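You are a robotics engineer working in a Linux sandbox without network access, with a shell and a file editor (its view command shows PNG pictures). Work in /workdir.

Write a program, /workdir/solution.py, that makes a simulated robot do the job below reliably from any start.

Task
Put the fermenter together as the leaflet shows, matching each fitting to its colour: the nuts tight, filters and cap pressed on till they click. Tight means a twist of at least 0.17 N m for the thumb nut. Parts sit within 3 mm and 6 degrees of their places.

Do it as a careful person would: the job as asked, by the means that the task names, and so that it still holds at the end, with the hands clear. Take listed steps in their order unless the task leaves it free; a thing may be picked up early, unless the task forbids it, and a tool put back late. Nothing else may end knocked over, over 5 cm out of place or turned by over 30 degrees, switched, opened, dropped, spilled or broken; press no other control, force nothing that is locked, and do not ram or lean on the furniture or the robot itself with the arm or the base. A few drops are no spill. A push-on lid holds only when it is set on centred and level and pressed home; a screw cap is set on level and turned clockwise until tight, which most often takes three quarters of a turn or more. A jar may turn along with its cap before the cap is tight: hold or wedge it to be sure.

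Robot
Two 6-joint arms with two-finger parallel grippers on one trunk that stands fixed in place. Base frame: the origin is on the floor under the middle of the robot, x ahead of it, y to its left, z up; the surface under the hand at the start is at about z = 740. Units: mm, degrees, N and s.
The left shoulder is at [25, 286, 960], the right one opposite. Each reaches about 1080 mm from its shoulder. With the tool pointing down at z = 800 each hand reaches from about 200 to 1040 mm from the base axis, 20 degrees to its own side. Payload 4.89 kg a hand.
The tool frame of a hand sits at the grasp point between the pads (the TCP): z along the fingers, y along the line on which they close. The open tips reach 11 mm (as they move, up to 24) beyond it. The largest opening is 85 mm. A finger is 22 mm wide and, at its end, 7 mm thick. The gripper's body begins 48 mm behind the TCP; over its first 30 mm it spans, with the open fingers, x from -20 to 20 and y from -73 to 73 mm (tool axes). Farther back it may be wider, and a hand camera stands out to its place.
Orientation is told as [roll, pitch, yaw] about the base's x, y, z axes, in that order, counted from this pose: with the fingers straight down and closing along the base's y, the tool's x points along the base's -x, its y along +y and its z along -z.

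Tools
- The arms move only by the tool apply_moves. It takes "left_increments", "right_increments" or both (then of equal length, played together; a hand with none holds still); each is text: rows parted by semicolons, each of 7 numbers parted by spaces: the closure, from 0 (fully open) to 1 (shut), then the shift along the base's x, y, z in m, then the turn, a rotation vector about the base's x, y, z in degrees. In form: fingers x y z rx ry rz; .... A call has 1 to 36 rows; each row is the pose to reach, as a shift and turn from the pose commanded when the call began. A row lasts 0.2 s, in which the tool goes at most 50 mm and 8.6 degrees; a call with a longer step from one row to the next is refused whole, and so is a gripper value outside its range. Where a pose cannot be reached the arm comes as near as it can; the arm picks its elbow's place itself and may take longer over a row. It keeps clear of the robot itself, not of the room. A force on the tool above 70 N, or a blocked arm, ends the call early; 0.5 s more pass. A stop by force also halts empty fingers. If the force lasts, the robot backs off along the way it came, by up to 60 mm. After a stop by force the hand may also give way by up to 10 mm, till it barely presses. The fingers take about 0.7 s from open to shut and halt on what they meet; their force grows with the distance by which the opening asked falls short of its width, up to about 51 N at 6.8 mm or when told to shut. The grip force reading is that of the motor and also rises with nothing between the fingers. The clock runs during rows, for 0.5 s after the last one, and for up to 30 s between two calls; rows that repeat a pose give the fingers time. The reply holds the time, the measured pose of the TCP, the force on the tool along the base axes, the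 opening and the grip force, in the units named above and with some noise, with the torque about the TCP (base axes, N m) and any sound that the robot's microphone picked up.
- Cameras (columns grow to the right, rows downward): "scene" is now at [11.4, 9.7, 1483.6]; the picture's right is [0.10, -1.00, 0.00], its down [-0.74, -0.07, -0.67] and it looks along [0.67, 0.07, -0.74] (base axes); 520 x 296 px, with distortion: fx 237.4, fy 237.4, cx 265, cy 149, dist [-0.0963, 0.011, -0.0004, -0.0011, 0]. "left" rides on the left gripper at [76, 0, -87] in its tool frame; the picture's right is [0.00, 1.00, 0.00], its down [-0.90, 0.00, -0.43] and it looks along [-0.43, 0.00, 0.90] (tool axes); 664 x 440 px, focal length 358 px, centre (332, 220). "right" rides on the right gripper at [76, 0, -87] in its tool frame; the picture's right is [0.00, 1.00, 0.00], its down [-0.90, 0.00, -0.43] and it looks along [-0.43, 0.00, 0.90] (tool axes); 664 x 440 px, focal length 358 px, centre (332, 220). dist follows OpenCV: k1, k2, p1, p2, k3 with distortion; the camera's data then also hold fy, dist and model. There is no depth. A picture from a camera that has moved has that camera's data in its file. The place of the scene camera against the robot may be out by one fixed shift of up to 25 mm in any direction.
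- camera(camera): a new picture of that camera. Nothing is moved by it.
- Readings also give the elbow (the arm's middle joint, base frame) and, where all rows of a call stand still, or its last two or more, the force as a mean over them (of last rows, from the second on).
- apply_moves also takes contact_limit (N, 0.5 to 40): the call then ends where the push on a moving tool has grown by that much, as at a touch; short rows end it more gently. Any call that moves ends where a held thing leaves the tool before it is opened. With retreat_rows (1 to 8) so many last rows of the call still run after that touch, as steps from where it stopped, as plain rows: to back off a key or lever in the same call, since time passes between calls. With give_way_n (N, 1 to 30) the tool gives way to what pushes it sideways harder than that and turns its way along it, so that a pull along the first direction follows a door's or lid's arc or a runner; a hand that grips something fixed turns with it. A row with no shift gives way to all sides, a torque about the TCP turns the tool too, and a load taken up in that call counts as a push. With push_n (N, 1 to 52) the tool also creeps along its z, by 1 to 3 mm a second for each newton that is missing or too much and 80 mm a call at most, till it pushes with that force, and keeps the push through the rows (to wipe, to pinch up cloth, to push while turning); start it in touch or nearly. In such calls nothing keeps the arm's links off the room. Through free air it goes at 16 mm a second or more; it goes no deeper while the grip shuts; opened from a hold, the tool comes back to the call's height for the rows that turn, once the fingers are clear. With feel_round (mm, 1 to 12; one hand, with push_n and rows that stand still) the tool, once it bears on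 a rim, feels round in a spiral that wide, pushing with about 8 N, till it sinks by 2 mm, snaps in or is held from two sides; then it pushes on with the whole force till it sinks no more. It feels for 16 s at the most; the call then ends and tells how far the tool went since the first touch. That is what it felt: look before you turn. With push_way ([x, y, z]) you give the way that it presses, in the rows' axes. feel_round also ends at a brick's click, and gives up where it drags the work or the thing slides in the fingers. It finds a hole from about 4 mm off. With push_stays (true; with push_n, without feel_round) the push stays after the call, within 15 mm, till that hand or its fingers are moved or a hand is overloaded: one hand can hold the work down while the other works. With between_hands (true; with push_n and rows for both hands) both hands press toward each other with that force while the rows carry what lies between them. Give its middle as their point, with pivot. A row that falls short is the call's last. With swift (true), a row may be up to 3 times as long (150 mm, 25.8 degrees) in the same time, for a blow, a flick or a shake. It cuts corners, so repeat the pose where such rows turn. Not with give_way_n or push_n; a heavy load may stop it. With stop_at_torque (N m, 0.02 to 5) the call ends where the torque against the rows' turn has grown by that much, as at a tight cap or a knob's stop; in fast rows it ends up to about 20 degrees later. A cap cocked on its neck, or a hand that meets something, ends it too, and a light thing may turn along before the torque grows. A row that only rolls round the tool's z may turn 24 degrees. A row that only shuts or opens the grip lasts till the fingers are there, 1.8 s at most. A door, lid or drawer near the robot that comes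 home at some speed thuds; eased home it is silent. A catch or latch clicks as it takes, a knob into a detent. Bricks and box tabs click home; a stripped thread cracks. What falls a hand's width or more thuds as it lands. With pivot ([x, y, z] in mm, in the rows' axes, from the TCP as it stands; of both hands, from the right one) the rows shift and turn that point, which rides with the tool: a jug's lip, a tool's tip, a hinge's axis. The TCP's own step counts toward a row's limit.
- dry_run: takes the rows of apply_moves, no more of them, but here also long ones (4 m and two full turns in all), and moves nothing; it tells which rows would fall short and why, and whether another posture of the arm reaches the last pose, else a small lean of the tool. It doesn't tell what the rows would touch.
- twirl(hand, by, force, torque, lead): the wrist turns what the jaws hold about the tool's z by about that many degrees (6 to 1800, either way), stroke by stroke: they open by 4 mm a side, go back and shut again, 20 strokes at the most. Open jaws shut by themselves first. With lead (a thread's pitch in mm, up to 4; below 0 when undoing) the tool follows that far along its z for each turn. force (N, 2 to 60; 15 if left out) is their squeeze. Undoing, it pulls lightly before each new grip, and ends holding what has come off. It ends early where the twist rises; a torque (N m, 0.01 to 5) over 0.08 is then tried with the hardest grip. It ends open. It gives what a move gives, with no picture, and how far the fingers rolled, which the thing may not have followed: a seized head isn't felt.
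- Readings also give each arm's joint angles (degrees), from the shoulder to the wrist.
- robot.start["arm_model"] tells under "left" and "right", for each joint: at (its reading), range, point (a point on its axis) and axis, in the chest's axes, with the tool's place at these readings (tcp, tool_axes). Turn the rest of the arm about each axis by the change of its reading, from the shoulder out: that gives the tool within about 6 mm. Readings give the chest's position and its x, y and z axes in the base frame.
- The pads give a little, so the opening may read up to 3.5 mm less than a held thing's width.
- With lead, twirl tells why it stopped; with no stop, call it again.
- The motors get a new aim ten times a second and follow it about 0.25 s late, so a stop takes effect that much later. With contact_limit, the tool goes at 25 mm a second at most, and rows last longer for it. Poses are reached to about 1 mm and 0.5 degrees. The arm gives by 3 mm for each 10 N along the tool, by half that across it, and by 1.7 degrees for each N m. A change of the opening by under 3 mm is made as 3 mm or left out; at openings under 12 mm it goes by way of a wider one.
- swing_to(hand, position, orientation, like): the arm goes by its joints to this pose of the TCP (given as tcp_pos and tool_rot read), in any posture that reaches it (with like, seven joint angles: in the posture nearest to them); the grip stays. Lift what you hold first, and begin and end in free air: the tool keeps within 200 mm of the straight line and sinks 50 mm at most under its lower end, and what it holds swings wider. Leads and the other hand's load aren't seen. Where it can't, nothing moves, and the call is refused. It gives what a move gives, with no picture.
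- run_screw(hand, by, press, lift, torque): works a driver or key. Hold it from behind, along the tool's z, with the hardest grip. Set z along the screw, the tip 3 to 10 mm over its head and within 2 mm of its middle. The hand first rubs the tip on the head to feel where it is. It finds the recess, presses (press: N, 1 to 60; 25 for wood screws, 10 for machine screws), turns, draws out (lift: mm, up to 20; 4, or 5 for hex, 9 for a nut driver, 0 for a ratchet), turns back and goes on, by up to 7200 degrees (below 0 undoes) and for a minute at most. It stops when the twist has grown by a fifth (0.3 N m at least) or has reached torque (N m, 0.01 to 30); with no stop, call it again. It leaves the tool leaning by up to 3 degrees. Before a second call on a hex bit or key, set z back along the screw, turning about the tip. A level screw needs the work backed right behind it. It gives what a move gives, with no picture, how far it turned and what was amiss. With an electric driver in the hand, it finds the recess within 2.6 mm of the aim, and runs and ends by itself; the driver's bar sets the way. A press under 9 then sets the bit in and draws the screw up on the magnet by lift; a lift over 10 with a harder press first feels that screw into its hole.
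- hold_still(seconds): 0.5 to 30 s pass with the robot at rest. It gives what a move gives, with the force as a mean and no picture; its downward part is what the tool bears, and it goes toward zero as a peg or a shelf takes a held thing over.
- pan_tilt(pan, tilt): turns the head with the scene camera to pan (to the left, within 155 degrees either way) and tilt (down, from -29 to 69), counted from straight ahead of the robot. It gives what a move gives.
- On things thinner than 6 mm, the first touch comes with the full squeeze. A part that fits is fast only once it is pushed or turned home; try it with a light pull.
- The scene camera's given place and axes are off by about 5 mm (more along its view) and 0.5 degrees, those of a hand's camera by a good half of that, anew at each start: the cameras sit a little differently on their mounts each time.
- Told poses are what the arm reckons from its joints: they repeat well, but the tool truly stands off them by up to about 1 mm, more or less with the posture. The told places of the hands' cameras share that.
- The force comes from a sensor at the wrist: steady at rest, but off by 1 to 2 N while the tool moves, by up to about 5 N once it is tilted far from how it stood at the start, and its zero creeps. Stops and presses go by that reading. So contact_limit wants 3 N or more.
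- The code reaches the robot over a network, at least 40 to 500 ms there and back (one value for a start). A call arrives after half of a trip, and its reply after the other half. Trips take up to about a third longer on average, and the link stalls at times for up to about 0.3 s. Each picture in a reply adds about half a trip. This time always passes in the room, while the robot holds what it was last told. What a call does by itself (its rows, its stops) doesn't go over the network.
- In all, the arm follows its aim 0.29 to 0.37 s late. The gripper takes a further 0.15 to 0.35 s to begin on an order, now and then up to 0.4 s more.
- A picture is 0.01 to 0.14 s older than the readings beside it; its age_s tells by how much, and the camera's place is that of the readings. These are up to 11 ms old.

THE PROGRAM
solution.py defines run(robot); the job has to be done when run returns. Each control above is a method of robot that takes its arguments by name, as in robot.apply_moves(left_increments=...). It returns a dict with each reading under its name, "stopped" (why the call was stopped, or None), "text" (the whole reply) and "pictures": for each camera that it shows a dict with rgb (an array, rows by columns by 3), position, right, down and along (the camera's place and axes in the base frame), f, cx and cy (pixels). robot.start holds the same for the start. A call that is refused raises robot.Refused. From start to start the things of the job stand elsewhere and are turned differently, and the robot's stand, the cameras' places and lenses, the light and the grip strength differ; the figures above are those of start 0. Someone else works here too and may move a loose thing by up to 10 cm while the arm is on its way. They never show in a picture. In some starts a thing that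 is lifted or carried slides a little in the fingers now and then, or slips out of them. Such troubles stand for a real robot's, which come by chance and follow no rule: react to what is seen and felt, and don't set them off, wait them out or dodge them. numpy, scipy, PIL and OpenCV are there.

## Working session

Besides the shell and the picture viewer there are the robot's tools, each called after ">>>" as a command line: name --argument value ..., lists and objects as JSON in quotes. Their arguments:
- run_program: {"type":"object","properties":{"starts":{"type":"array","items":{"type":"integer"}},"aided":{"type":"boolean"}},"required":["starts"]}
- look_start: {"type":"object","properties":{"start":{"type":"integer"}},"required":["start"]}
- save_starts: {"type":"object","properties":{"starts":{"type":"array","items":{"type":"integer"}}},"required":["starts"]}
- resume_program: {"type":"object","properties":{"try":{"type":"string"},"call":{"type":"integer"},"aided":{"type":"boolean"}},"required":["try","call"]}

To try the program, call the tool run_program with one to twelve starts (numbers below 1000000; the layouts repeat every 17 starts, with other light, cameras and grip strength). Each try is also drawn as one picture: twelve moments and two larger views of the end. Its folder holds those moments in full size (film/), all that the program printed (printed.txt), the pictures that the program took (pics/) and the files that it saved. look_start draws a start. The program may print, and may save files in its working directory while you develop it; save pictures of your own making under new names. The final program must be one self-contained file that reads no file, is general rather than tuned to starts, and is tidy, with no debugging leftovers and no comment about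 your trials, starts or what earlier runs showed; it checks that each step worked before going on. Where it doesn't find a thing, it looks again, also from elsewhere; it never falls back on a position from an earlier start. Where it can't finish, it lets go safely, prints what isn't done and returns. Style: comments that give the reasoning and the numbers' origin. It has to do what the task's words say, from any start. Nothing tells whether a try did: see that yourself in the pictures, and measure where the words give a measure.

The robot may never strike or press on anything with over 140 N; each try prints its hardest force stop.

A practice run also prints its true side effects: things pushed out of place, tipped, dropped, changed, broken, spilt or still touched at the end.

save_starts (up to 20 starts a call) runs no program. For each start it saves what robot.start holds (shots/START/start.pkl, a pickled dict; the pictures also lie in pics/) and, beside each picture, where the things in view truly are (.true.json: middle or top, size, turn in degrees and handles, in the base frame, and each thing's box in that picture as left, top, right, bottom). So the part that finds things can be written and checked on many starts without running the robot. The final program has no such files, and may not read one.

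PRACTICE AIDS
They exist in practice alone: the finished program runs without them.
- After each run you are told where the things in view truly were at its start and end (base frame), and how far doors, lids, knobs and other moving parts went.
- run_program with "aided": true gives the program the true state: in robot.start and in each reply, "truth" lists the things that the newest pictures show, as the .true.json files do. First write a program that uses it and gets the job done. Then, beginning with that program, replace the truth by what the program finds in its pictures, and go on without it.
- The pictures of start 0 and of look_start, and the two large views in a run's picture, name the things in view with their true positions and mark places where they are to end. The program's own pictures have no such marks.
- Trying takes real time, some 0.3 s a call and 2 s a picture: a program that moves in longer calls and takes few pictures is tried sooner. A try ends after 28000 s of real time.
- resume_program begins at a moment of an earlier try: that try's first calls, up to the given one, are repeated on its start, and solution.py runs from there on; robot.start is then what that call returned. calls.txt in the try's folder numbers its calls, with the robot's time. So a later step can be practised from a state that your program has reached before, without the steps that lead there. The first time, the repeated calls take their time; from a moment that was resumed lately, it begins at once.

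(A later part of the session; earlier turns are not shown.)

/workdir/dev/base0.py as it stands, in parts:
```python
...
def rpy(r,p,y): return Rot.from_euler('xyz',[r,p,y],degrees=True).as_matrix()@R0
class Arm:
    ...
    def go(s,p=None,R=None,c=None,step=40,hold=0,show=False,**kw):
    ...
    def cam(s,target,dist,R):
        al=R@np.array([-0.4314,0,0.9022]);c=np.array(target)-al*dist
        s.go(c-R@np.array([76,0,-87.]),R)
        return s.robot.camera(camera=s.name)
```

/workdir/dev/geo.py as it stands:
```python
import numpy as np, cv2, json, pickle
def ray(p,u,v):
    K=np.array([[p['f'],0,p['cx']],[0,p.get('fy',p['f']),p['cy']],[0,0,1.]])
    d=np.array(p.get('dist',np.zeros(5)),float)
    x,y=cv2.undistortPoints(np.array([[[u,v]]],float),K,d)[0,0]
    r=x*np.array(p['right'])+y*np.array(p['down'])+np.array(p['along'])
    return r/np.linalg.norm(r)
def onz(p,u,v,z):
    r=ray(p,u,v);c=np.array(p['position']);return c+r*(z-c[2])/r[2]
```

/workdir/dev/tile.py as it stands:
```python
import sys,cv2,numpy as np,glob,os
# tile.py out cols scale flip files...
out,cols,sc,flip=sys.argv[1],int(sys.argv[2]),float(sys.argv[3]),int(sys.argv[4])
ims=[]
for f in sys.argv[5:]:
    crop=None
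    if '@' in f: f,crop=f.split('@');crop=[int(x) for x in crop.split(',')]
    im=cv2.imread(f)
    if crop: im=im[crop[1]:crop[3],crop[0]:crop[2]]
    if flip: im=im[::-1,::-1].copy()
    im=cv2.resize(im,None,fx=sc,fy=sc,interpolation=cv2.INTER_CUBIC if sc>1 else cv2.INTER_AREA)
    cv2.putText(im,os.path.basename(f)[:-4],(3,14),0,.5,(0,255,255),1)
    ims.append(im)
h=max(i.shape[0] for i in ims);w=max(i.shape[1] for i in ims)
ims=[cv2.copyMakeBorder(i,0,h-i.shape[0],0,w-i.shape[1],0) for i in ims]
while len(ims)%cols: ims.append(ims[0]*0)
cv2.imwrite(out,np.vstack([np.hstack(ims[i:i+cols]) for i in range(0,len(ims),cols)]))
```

View /workdir/v/a.png

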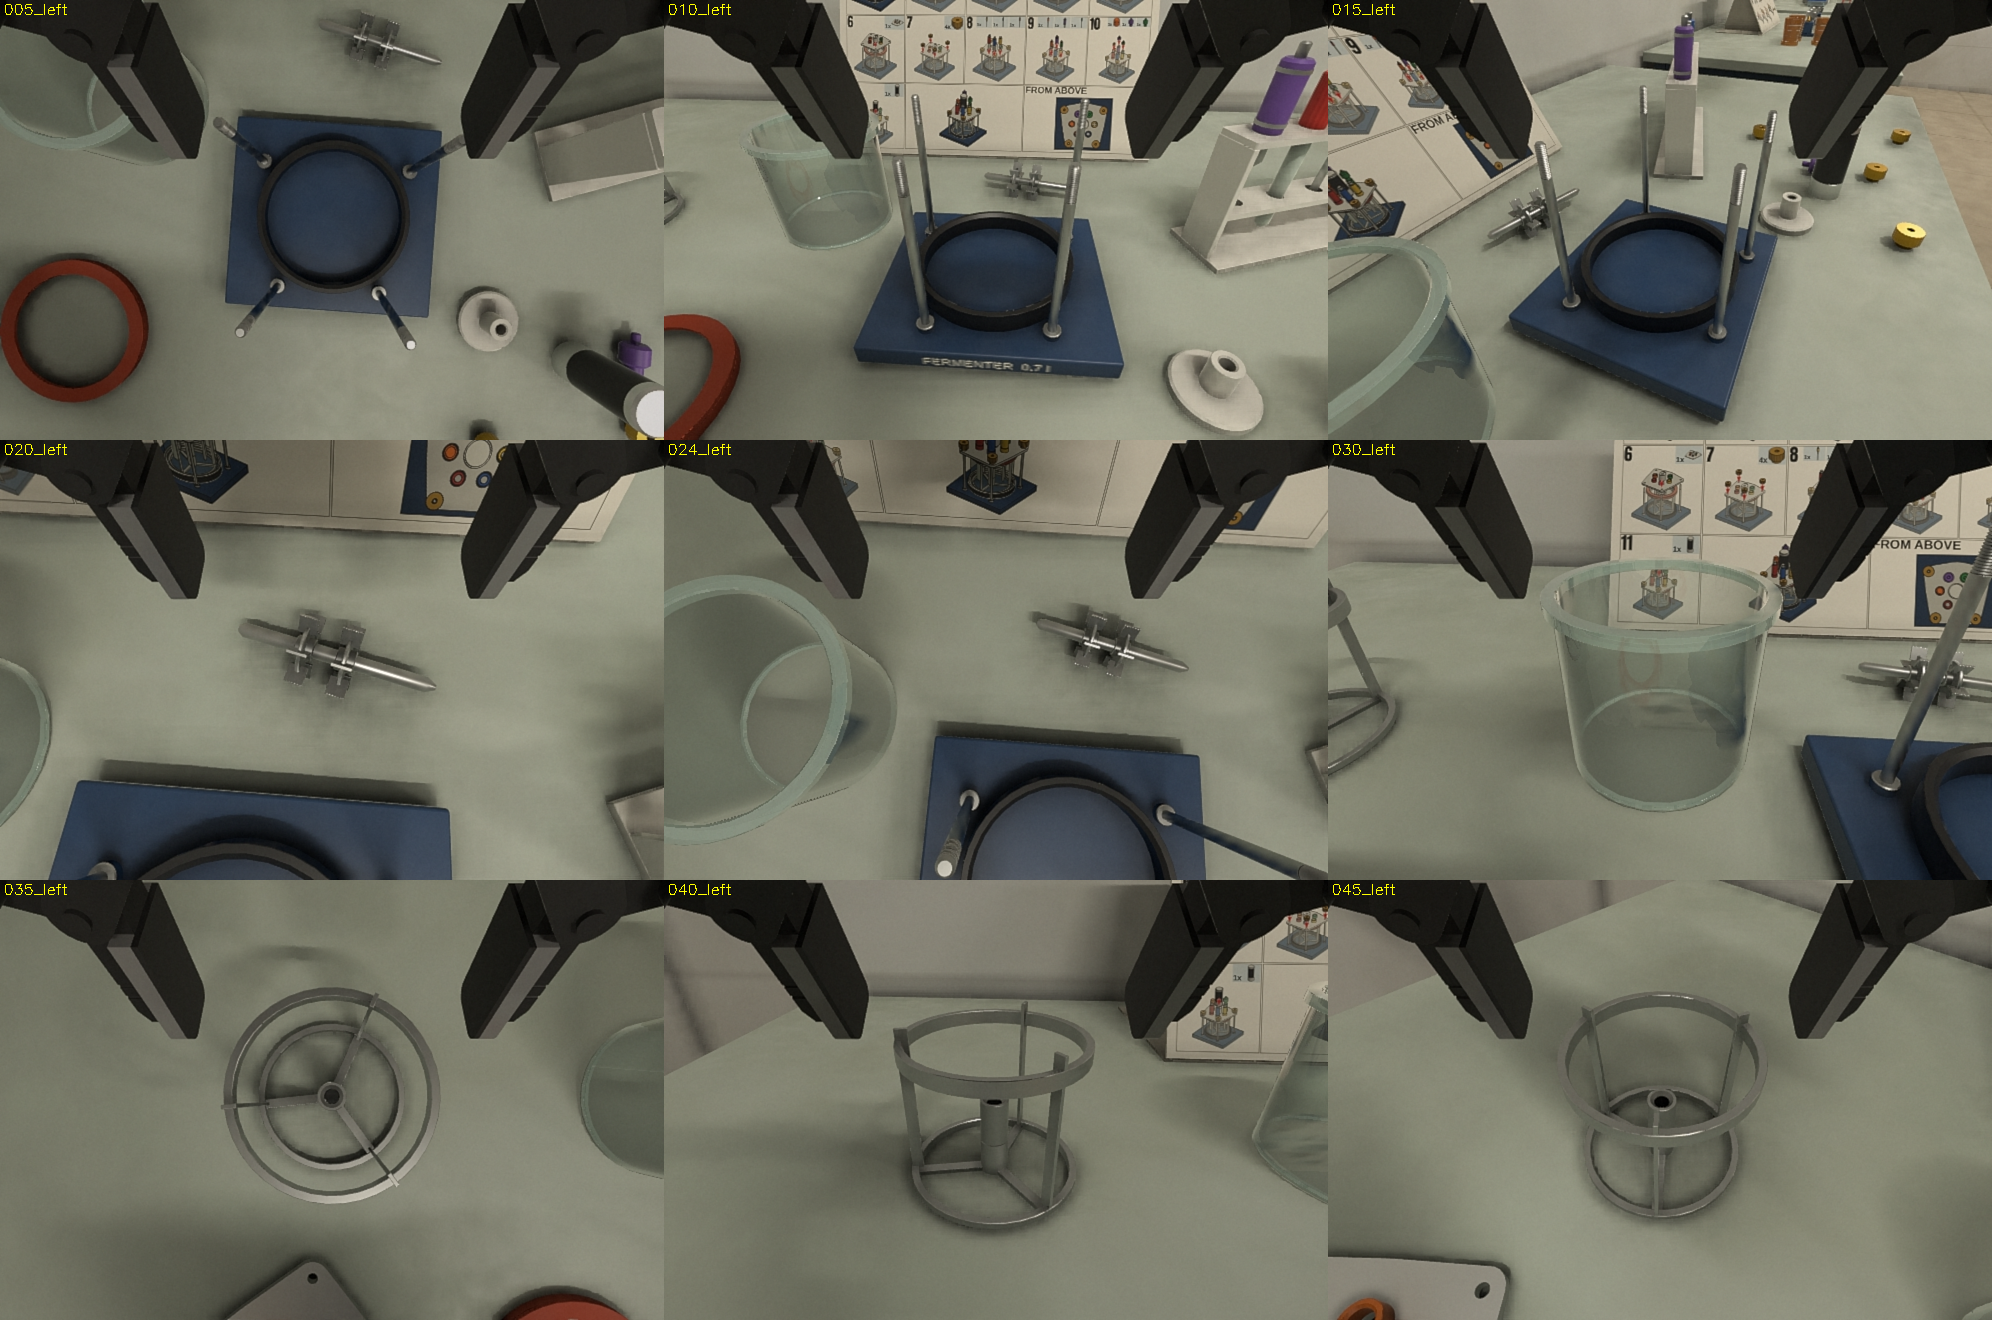

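View /workdir/v/b.png

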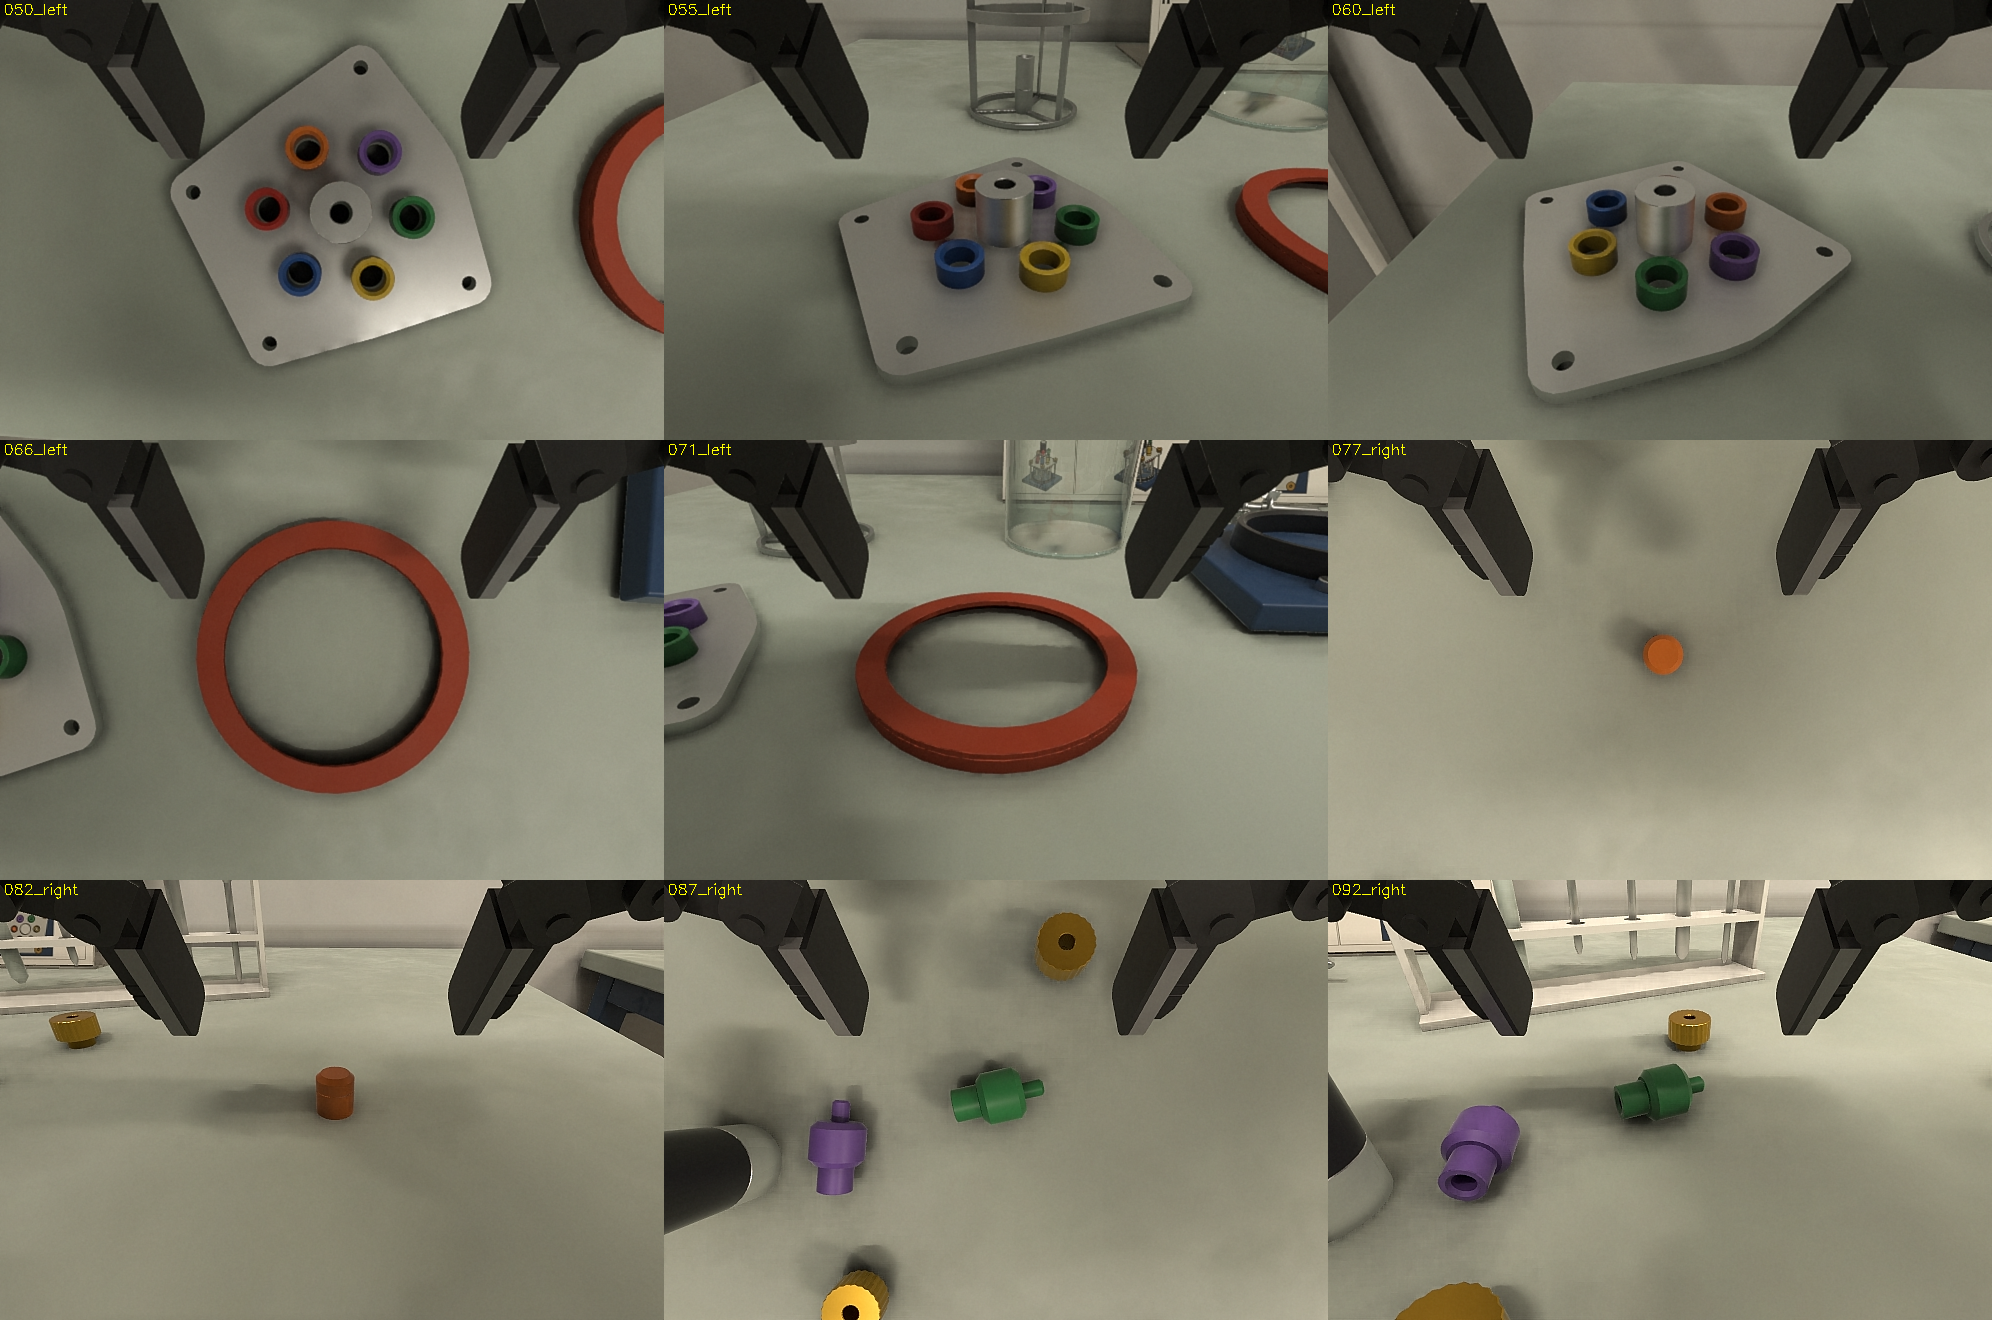

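View /workdir/v/c.png

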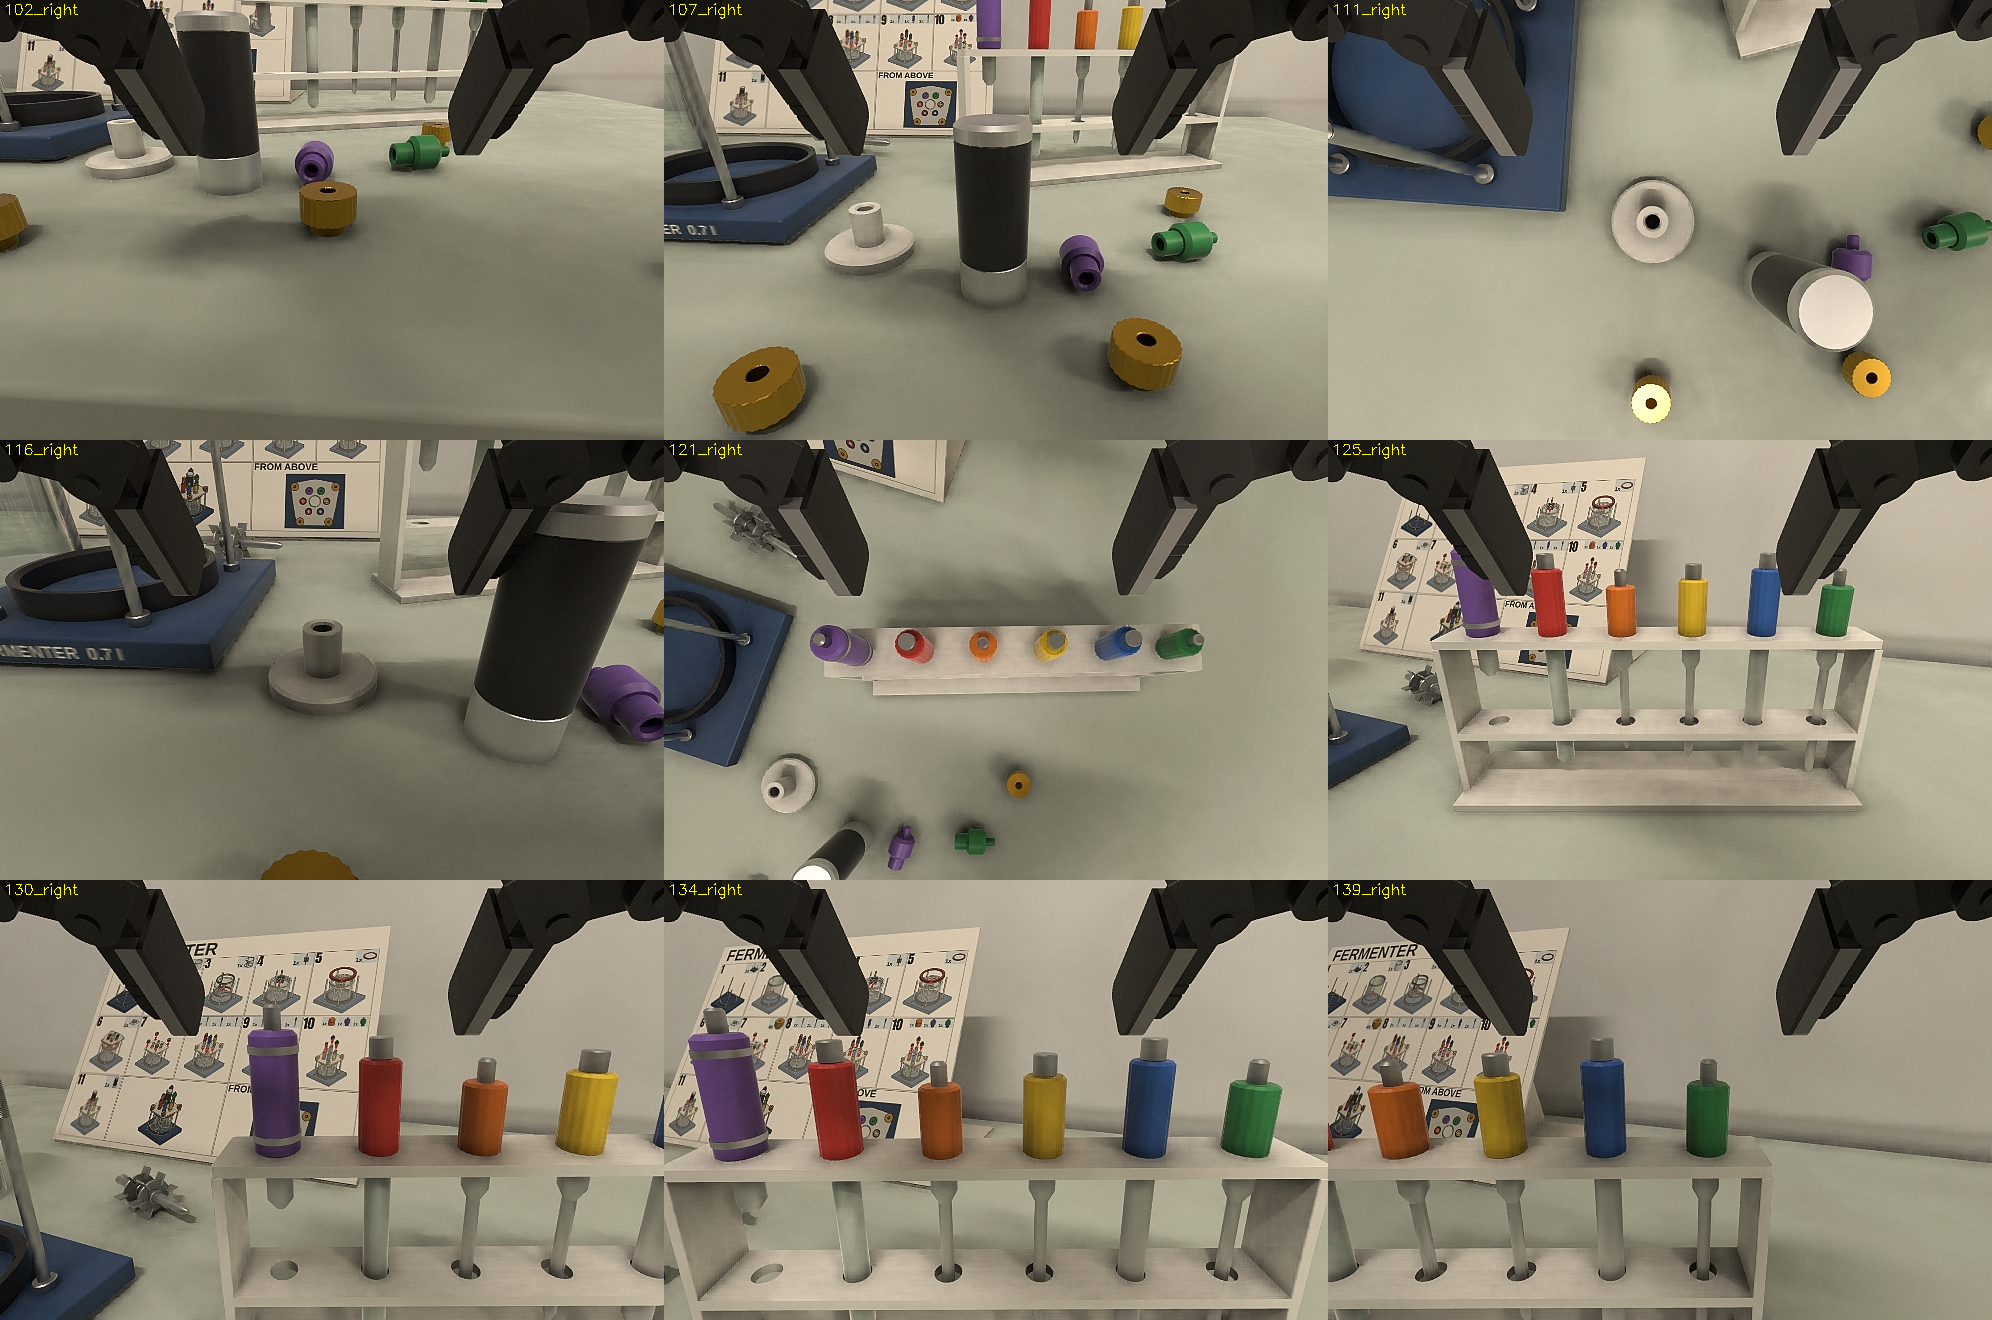

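```bash
cd /workdir
cat dev/base0.py - > solution.py <<'E'
import sys,time
def run(robot):
    sys.stdout=open('log.txt','w',buffering=1)
    t0=time.time()
    L=Arm(robot,'left');R=Arm(robot,'right')
    L.go([560,130,1050])
    # right camera looks horizontally along +y at the left hand
    RR=rpy(0,-64.4,90)
    R.go([560,-200,1100],rpy(0,0,90))
    R.cam([560,130,1100],230,RR)
    L.go(R=rpy(0,0,-90+180));robot.camera(camera='right')
    for c in (0.5,0.72,0.85,1.0):
        L.go(c=c,hold=3);robot.camera(camera='right');robot.camera(camera='left')
    L.go(R=rpy(0,0,0));robot.camera(camera='right')
    L.go(R=rpy(0,0,-90));robot.camera(camera='right')
    R.cam([560,130,1180],400,RR)
    L.go(R=rpy(0,0,0));robot.camera(camera='right')
    R.go([500,-450,1100],rpy(0,0,0))
    print('small moves')
    L.go([520,200,800],hold=2)
    for d in ([0,0,0],[0,0,0],[.3,0,0],[.3,0,0],[.3,0,0],[-.3,0,0],[-.3,0,0],[0,.5,0],[0,-.5,0],[0,0,-5],[0,0,-5],[0,0,5],[0,0,5],[5,0,0],[-5,0,0],[0,5,0],[0,-5,0],[0,0,100],[0,0,-100],[0,0,0]):
        L.go(L.p+d)
    r=robot.hold_still(seconds=3);print(r['text'])
    L.go([520,200,755],contact_limit=4,show=True)
    L.go(hold=2)
    L.go(L.p+[0,0,5])
    L.go(L.p+[0,0,-8],step=1,contact_limit=3)
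    L.go(hold=2)
    L.go(L.p+[0,0,-2],hold=2)
    L.go(L.p+[0,0,-2],hold=2)
    L.go(L.p+[0,0,6],hold=2)
    L.go(hold=5,push_n=10,show=True)
    L.go(hold=2)
    L.go(L.p+[0,0,50])
    print(robot.dry_run(left_increments='1 0.5 0 0 0 0 0'))
    print(time.time()-t0)
E
```

```text
(no output)
```

>>> run_program --starts '[0]' --aided true

```text
start 0: the program ran to its end; ended at 87 s after 61 calls; force stops 0; side effects: none; picture: runs/005_start0/film.png
truly, at the start (base frame, mm): fermenter stand middle [724.0, 82.0, 811.0], turned -94.0 degrees; glass vessel middle [822.0, 243.0, 790.0], turned -9.0 degrees; baffle cage middle [822.0, 465.0, 785.0], turned -174.0 degrees; stirrer middle [867.0, 43.0, 758.0], turned -18.0 degrees; gasket middle [627.0, 306.0, 745.0], turned -16.0 degrees; head plate middle [628.0, 491.0, 756.0], turned -153.0 degrees; exhaust cooler middle [773.0, -124.0, 871.0], turned -75.0 degrees; acidity probe middle [784.0, -166.0, 831.0], turned -75.0 degrees; sampling pipe middle [795.0, -209.0, 832.0], turned -75.0 degrees; temperature probe middle [806.0, -251.0, 830.0], turned -75.0 degrees; oxygen probe middle [818.0, -294.0, 831.0], turned -75.0 degrees; air pipe middle [829.0, -336.0, 822.0], turned -75.0 degrees; stirrer motor middle [597.0, -126.0, 783.0], turned -173.0 degrees; thumb nut middle [525.0, -50.0, 749.0], turned 64.0 degrees; thumb nut middle [539.0, -181.0, 749.0], turned -165.0 degrees; thumb nut middle [688.0, -268.0, 749.0], turned 60.0 degrees
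truly, at the end (base frame, mm): fermenter stand middle [724.0, 82.0, 811.0], turned -94.0 degrees; glass vessel middle [822.0, 243.0, 790.0], turned -9.0 degrees; baffle cage middle [822.0, 465.0, 785.0], turned -174.0 degrees; stirrer middle [867.0, 43.0, 758.0], turned -18.0 degrees; gasket middle [627.0, 306.0, 745.0], turned -16.0 degrees; head plate middle [628.0, 491.0, 756.0], turned -153.0 degrees; exhaust cooler middle [773.0, -124.0, 871.0], turned -75.0 degrees; acidity probe middle [784.0, -166.0, 831.0], turned -75.0 degrees; sampling pipe middle [795.0, -209.0, 832.0], turned -75.0 degrees; temperature probe middle [806.0, -251.0, 830.0], turned -75.0 degrees; oxygen probe middle [818.0, -294.0, 831.0], turned -75.0 degrees; air pipe middle [829.0, -336.0, 822.0], turned -75.0 degrees; stirrer motor middle [597.0, -126.0, 783.0], turned -173.0 degrees; thumb nut middle [525.0, -50.0, 749.0], turned 64.0 degrees; thumb nut middle [539.0, -181.0, 749.0], turned -165.0 degrees; thumb nut middle [688.0, -268.0, 749.0], turned 60.0 degrees
```

>>> save_starts --starts '[17,18,24,27,34,41]'

```text
shots/17: start.pkl, pics/000_scene.true.json, pics/000_right.true.json, pics/000_left.true.json
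shots/18: start.pkl, pics/000_scene.true.json, pics/000_right.true.json, pics/000_left.true.json
shots/24: start.pkl, pics/000_scene.true.json, pics/000_right.true.json, pics/000_left.true.json
shots/27: start.pkl, pics/000_scene.true.json, pics/000_right.true.json, pics/000_left.true.json
shots/34: start.pkl, pics/000_scene.true.json, pics/000_right.true.json, pics/000_left.true.json
shots/41: start.pkl, pics/000_scene.true.json, pics/000_right.true.json, pics/000_left.true.json
```

```bash
cd /workdir; grep -v -E "^(right_|chest|head|left_elbow|left_joint|right joints)" runs/005_start0/log.txt | cut -c1-260; for s in 0 17 34 7 24 41; do python3 -c "
import json,pickle
d=pickle.load(open('shots/$s/start.pkl','rb'))
t=json.load(open('shots/$s/pics/000_scene.true.json'))['things'];print($s,[(x['centre'],x['yaw']) for x in t[:4]],d['left_tcp_pos'],d['pictures']['left']['position'],d['pictures']['left']['f'],d['pictures']['right']['f'])"; done; P=runs/005_start0/pics; python3 dev/tile.py v/a.png 3 0.9 1 $(ls $P/*_right.png | tail -n +2 | sed 4d)
```

```text
left t 1.2 want [ 560.  130. 1050.] err [-0.2  0.4  0.1] [0.1 0.1 0. ] F [ 0.1  0.2 -0.3] gap 85.3 None
right t 4.5 want [ 560. -200. 1100.] err [-0.2 -0.4 -0.2] [ 0.  -0.2  0.2] F [ 0.  -0.2 -0.2] gap 85.3 None
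right t 7.1 want [ 560.    11.3 1131.1] err [ 0.3  0.2 -0.1] [-0.1  0.  -0.2] F [-1.5  0.3  0.3] gap 85.3 None
left t 10.8 want [ 560.  130. 1050.] err [-0.2  0.3  0. ] [ 0.   0.  -0.1] F [ 0.7 -0.9  0.8] gap 85.3 None
left t 13.5 want [ 560.  130. 1050.] err [-0.2  0.4  0. ] [ 0.   0.  -0.2] F [ 0.7 -0.7  0.7] gap 42.0 None
left t 16.4 want [ 560.  130. 1050.] err [-0.2  0.4  0. ] [ 0.   0.  -0.2] F [ 0.6 -0.9  1. ] gap 23.9 None
left t 19.2 want [ 560.  130. 1050.] err [-0.2  0.4  0. ] [ 0.   0.  -0.2] F [ 0.5 -0.9  0.6] gap 13.2 None
left t 22.1 want [ 560.  130. 1050.] err [-0.2  0.3  0. ] [ 0.   0.  -0.2] F [ 0.5 -1.   0.2] gap 0.0 None
left t 26.1 want [ 560.  130. 1050.] err [-0.3  0.2  0. ] [ 0.  -0.1  0.1] F [ 0.   0.1 -0.2] gap 0.0 None
left t 29.8 want [ 560.  130. 1050.] err [-0.4  0.1 -0.1] [-0.   0.1  0.1] F [ 0.3 -0.8  0.4] gap 0.0 None
right t 32.1 want [ 560.  -158.7 1211.3] err [-0.9  0.   0. ] [ 0.2 -0.  -0.3] F [-1.2  0.4  0.4] gap 85.3 None
left t 35.8 want [ 560.  130. 1050.] err [-0.5 -0.1 -0.1] [ 0.  -0.1  0. ] F [1.2 0.1 0.8] gap 0.0 None
right t 39.8 want [ 500. -450. 1100.] err [ 0.  -0.5  0.8] [ 0.  -0.1  0.3] F [-0.5  0.1  0.1] gap 85.3 None
small moves
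left t 42.5 want [520. 200. 800.] err [-0.3  0.4  0. ] [-0.1 -0.1 -0.1] F [ 0.7 -0.2  0.8] gap 0.0 None
left t 43.6 want [520. 200. 800.] err [-0.3  0.3  0.2] [-0.1 -0.1 -0.1] F [ 0.8 -0.8  0.7] gap 0.0 None
left t 44.6 want [520. 200. 800.] err [-0.3  0.3  0.2] [-0.1 -0.1 -0.1] F [ 1.  -0.4  0.7] gap 0.0 None
left t 45.7 want [520.3 200.  800. ] err [-0.6  0.3  0.2] [-0.1 -0.1 -0.1] F [ 1.  -0.6  0.6] gap 0.0 None
left t 46.8 want [520.6 200.  800. ] err [0.1 0.4 0.1] [-0.1 -0.1 -0.1] F [0.9 0.4 0.6] gap 0.0 None
left t 47.9 want [520.9 200.  800. ] err [-0.3  0.4  0.1] [-0.1 -0.1 -0.1] F [0.4 0.1 0.2] gap 0.0 None
left t 49.0 want [520.6 200.  800. ] err [0.  0.4 0.1] [-0.1 -0.1 -0.1] F [0.8 0.2 0.2] gap 0.0 None
left t 50.0 want [520.3 200.  800. ] err [0.3 0.4 0.1] [-0.1 -0.1 -0.1] F [0.7 0.3 0.3] gap 0.0 None
left t 51.1 want [520.3 200.5 800. ] err [ 0.3 -0.1  0.1] [-0.1 -0.1 -0.1] F [0.9 0.5 0.4] gap 0.0 None
left t 52.2 want [520.3 200.  800. ] err [0.3 0.4 0.1] [-0.1 -0.1 -0.1] F [0.5 0.2 0.3] gap 0.0 None
left t 53.3 want [520.3 200.  795. ] err [0.3 0.6 0.1] [-0.  -0.1 -0.1] F [0.8 0.2 0.7] gap 0.0 None
left t 54.4 want [520.3 200.  790. ] err [0.4 0.5 0.1] [-0.1 -0.1 -0.1] F [1.1 0.  0.5] gap 0.0 None
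left t 55.4 want [520.3 200.  795. ] err [0.2 0.5 0.2] [-0.1 -0.1 -0.1] F [ 0.5 -0.2  1.2] gap 0.0 None
left t 56.5 want [520.3 200.  800. ] err [ 0.4  0.5 -0.1] [-0.1 -0.1 -0.1] F [0.8 0.2 0. ] gap 0.0 None
left t 57.6 want [525.3 200.  800. ] err [-0.5  0.1  0.1] [ 0.   0.  -0.1] F [0.7 0.  0.7] gap 0.0 None
left t 58.7 want [520.3 200.  800. ] err [ 0.2 -0.1  0.2] [-0.1 -0.1 -0.1] F [ 1.  -0.6  0.5] gap 0.0 None
left t 59.7 want [520.3 205.  800. ] err [-0.4  0.   0.1] [-0.1 -0.1 -0.1] F [ 0.7 -0.6  0.4] gap 0.0 None
left t 60.8 want [520.3 200.  800. ] err [ 0.3 -0.1  0. ] [-0.  -0.1 -0.1] F [0.1 0.2 0.3] gap 0.0 None
left t 62.3 want [520.3 200.  900. ] err [-0.6 -0.4  0.9] [-0.1 -0.2 -0.1] F [ 0.5  0.  -0.6] gap 0.0 None
left t 63.8 want [520.3 200.  800. ] err [ 0.1 -0.3  0. ] [ 0.   0.  -0.1] F [-0.4 -0.3  0.8] gap 0.0 None
left t 64.9 want [520.3 200.  800. ] err [ 0.  -0.3  0.4] [-0.1 -0.1 -0.1] F [-0.2 -0.6  1. ] gap 0.0 None
time_s: 68.6
left_tcp_pos: [520.3, 199.7, 800.3]
left_tool_rot: [-0.1, -0.1, -0.1]
left_contact_force: [-0.3, -0.4, 0.9]
left_mean force: [-0.2, -0.28, 0.93]
left_ft_torque: [0.07, -0.06, 0.02]
left_finger_gap: 0.0
left_gripper_force: 39.0
left t 71.3 want [520. 200. 755.] err [ 0.4 -0.4  9.5] [-0.1  0.  -0.1] F [ 0.1 -0.6  1.4] gap 0.0 stopped in row 2 (left hand): the force on the tool changed by as much as was asked; the commanded pose now lies on the row's line, as far along as the tool got
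time_s: 71.3
left_tcp_pos: [520.4, 199.6, 764.5]
left_tool_rot: [-0.1, 0.0, -0.1]
left_contact_force: [0.1, -0.6, 1.4]
left_ft_torque: [0.08, 0.0, 0.02]
left_finger_gap: 0.0
left_gripper_force: 39.1
left joints allow a turn about the tool's z of: [180.0, -160.0]
stopped in row 2 (left hand): the force on the tool changed by as much as was asked; the commanded pose now lies on the row's line, as far along as the tool got ['stopped', 'text', 'time_s', 'left_tcp_pos', 'left_tool_rot', 'left_contact_force', 'left_ft_torqu
left t 72.8 want [520.4 199.6 764.5] err [-0.1  0.   0. ] [-0.  -0.1 -0. ] F [ 0.2 -0.6  1.2] gap 0.0 None
left t 73.8 want [520.4 199.6 769.5] err [-0.2  0.  -0.1] [ 0.1 -0.   0. ] F [ 0.8 -0.4  0.4] gap 0.0 None
left t 76.1 want [520.4 199.6 761.5] err [-0.5  0.   3.2] [ 0.1 -0.1  0. ] F [ 1.  -0.4  1.8] gap 0.0 stopped in row 7 (left hand): the force on the tool changed by as much as was asked; the commanded pose now lies on the row's line, as far along as the tool g
left t 77.6 want [519.9 199.6 764.7] err [0. 0. 0.] [-0.1  0.  -0. ] F [ 0.5 -0.2  1.5] gap 0.0 None
left t 79.0 want [519.9 199.6 762.7] err [0.  0.2 1.9] [-0.1  0.  -0. ] F [-0.6 -0.5  6.4] gap 0.0 None
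left t 80.5 want [519.9 199.6 760.7] err [0.  0.2 3.9] [0. 0. 0.] F [-2.  -0.1 11.8] gap 0.0 None
left t 82.0 want [519.9 199.8 770.6] err [-0.1  0.  -4.2] [0. 0. 0.] F [ 0.4 -0.1  0.9] gap 0.0 None
left t 84.1 want [519.8 199.8 766.4] err [ 0.3 -0.2 -1.9] [0. 0. 0.] F [-2.   0.5 11.2] gap 0.0 None
time_s: 84.1
left_tcp_pos: [520.1, 199.6, 764.5]
left_tool_rot: [0.0, -0.1, -0.1]
left_contact_force: [-2.0, 0.5, 11.2]
left_mean force: [-1.41, 0.3, 9.14]
left_ft_torque: [0.11, 0.2, 0.02]
left_finger_gap: 0.0
left_gripper_force: 39.1
left joints allow a turn about the tool's z of: [180.0, -160.0]
left t 85.6 want [519.8 199.8 766.4] err [ 0.3 -0.2 -1.9] [0. 0. 0.] F [-2.   0.4 10.8] gap 0.0 None
left t 86.8 want [519.8 199.8 816.4] err [ 0.   0.1 -6.2] [-0.1  0.  -0. ] F [ 0.1 -0.1  0.3] gap 0.0 None
{'stopped': None, 'text': 'left hand would fall short: row 1 (row 1: joint 3 at its end (1 is at the shoulder); short by 65.0 mm and 0.0 degrees; no clear posture reaches the last pose from here)', 'left hand would fall short': 'row 1 (row 1: joint 3 at its en
48.7015016078949
0 [([724.0, 82.0, 811.0], -94.0), ([822.0, 243.0, 790.0], -9.0), ([822.0, 465.0, 785.0], -174.0), ([867.0, 43.0, 758.0], -18.0)] [538.2, 156.5, 1114.3] [ 461.8  156.9 1201.2] 357.5 357.5
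17 [([724.0, 82.0, 812.0], -94.0), ([822.0, 243.0, 790.0], -9.0), ([822.0, 465.0, 785.0], -174.0), ([867.0, 43.0, 758.0], -18.0)] [540.7, 258.7, 1119.4] [ 464.6  258.7 1206. ] 357.5 357.5
34 [([724.0, 82.0, 809.0], -94.0), ([822.0, 243.0, 788.0], -9.0), ([822.0, 465.0, 783.0], -174.0), ([867.0, 43.0, 756.0], -18.0)] [659.7, 289.5, 1043.6] [ 583.5  289.7 1130.4] 357.5 357.5
7 [([831.0, -63.0, 802.0], 77.0), ([879.0, 165.0, 781.0], -77.0), ([1007.0, 362.0, 776.0], 110.0), ([681.0, 184.0, 748.0], -159.0)] [574.5, 196.2, 1007.7] [ 498.6  196.3 1094.2] 357.5 357.5
24 [([831.0, -63.0, 802.0], 77.0), ([879.0, 165.0, 781.0], -77.0), ([1007.0, 362.0, 776.0], 110.0), ([681.0, 184.0, 749.0], -159.0)] [537.9, 157.5, 1080.2] [ 461.8  157.7 1166.9] 357.5 357.5
41 [([831.0, -62.0, 806.0], 77.0), ([879.0, 166.0, 784.0], -77.0), ([1007.0, 362.0, 779.0], 110.0), ([681.0, 184.0, 752.0], -159.0)] [549.4, 111.3, 1088.2] [ 473.2  111.2 1174.9] 357.5 357.5
```

View /workdir/v/a.png

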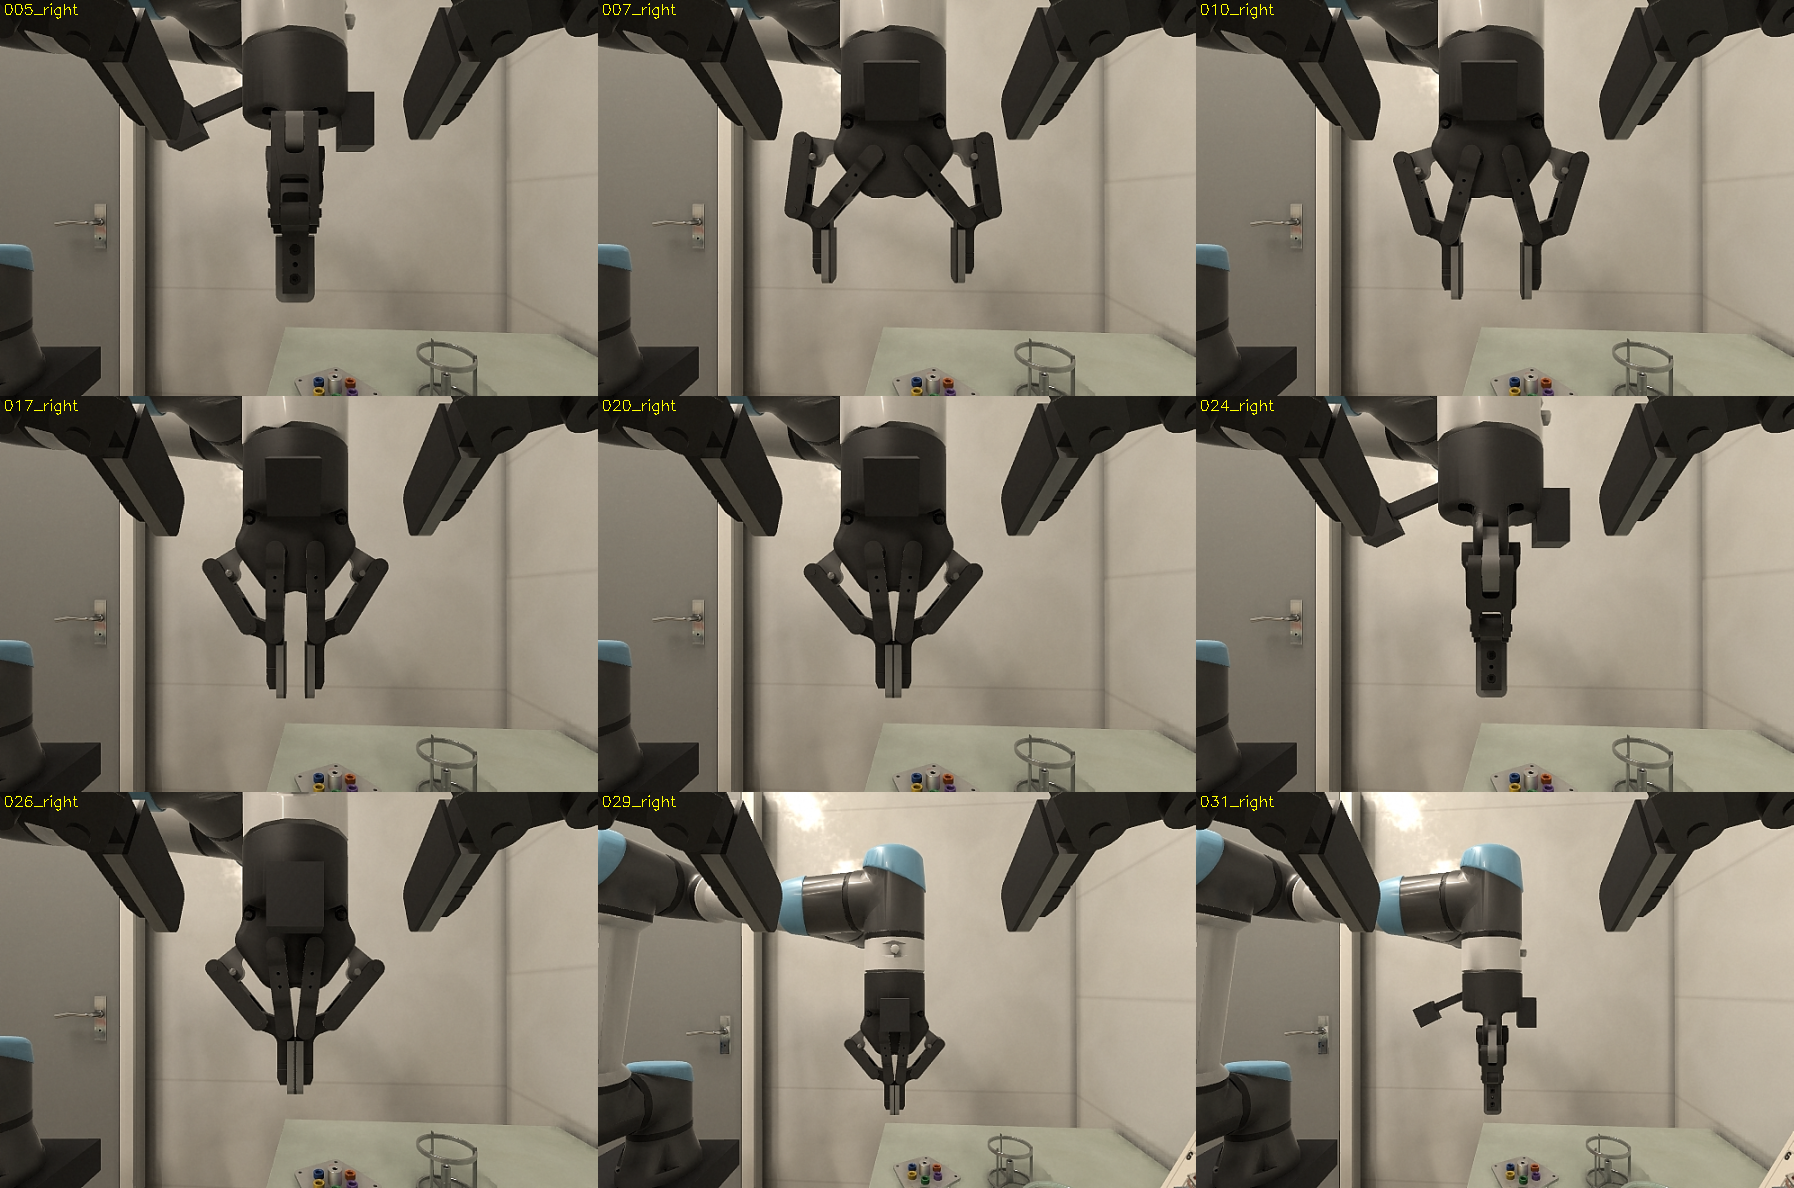

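```bash
cd /workdir; cat >> dev/geo.py <<'E'
def load(path):
    p=json.load(open(path[:-4]+'.json'));p={k:(np.array(v) if isinstance(v,list) else v) for k,v in p.items()}
    p['rgb']=cv2.imread(path)[:,:,::-1].copy();return p
def proj(p,X):
    d=X-p['position'];z=d@p['along']
    return np.stack([p['cx']+p['f']*(d@p['right'])/z,p['cy']+p['f']*(d@p['down'])/z],-1)
def ortho(p,o,ex,ey,xr,yr,s,grid=10,gamma=1.0,pr=None):
    xs=np.arange(xr[0],xr[1],1/s);ys=np.arange(yr[1],yr[0],-1/s)
    X=np.array(o,float)+xs[None,:,None]*np.array(ex)+ys[:,None,None]*np.array(ey)
    uv=(pr(X) if pr else proj(p,X)-0.5).astype(np.float32)
    im=cv2.remap(p['rgb'][:,:,::-1].copy(),uv[...,0],uv[...,1],cv2.INTER_CUBIC)
    im=(255*(im/255.)**gamma).astype(np.uint8)
    ov=im.copy()
    for x in range(int(np.ceil(xr[0]/grid)*grid),int(xr[1]),grid):
        u=int(round((x-xr[0])*s));cv2.line(ov,(u,0),(u,im.shape[0]),(255,255,0),1)
    for y in range(int(np.ceil(yr[0]/grid)*grid),int(yr[1]),grid):
        v=int(round((yr[1]-y)*s));cv2.line(ov,(0,v),(im.shape[1],v),(255,255,0),1)
    im=cv2.addWeighted(im,.78,ov,.22,0)
    for x in range(int(np.ceil(xr[0]/grid)*grid),int(xr[1]),grid): cv2.putText(im,str(x),(int((x-xr[0])*s)-6,im.shape[0]-3),0,.36,(0,255,255),1)
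    for y in range(int(np.ceil(yr[0]/grid)*grid),int(yr[1]),grid): cv2.putText(im,str(y),(0,int((yr[1]-y)*s)+4),0,.36,(0,255,255),1)
    return im
def hcat(ims):
    h=max(i.shape[0] for i in ims);return np.hstack([cv2.copyMakeBorder(i,0,h-i.shape[0],0,2,0) for i in ims])
def vcat(ims):
    w=max(i.shape[1] for i in ims);return np.vstack([cv2.copyMakeBorder(i,0,2,0,w-i.shape[1],0) for i in ims])
E
cd dev; python3 -c "
from geo import *
P='../runs/005_start0/pics/'
a=ortho(load(P+'017_right.png'),[560,118,1050],[1,0,0],[0,0,1],(-70,70),(-30,120),4.5,gamma=.55)
b=ortho(load(P+'007_right.png'),[560,118,1050],[1,0,0],[0,0,1],(-10,80),(-30,120),4.5,gamma=.55)
c=ortho(load(P+'024_right.png'),[560,116,1050],[1,0,0],[0,0,1],(-100,60),(-30,120),4.5,gamma=.55)
cv2.imwrite('../v/a.png',hcat([a,b,c]))
"
```

```text
(no output)
```

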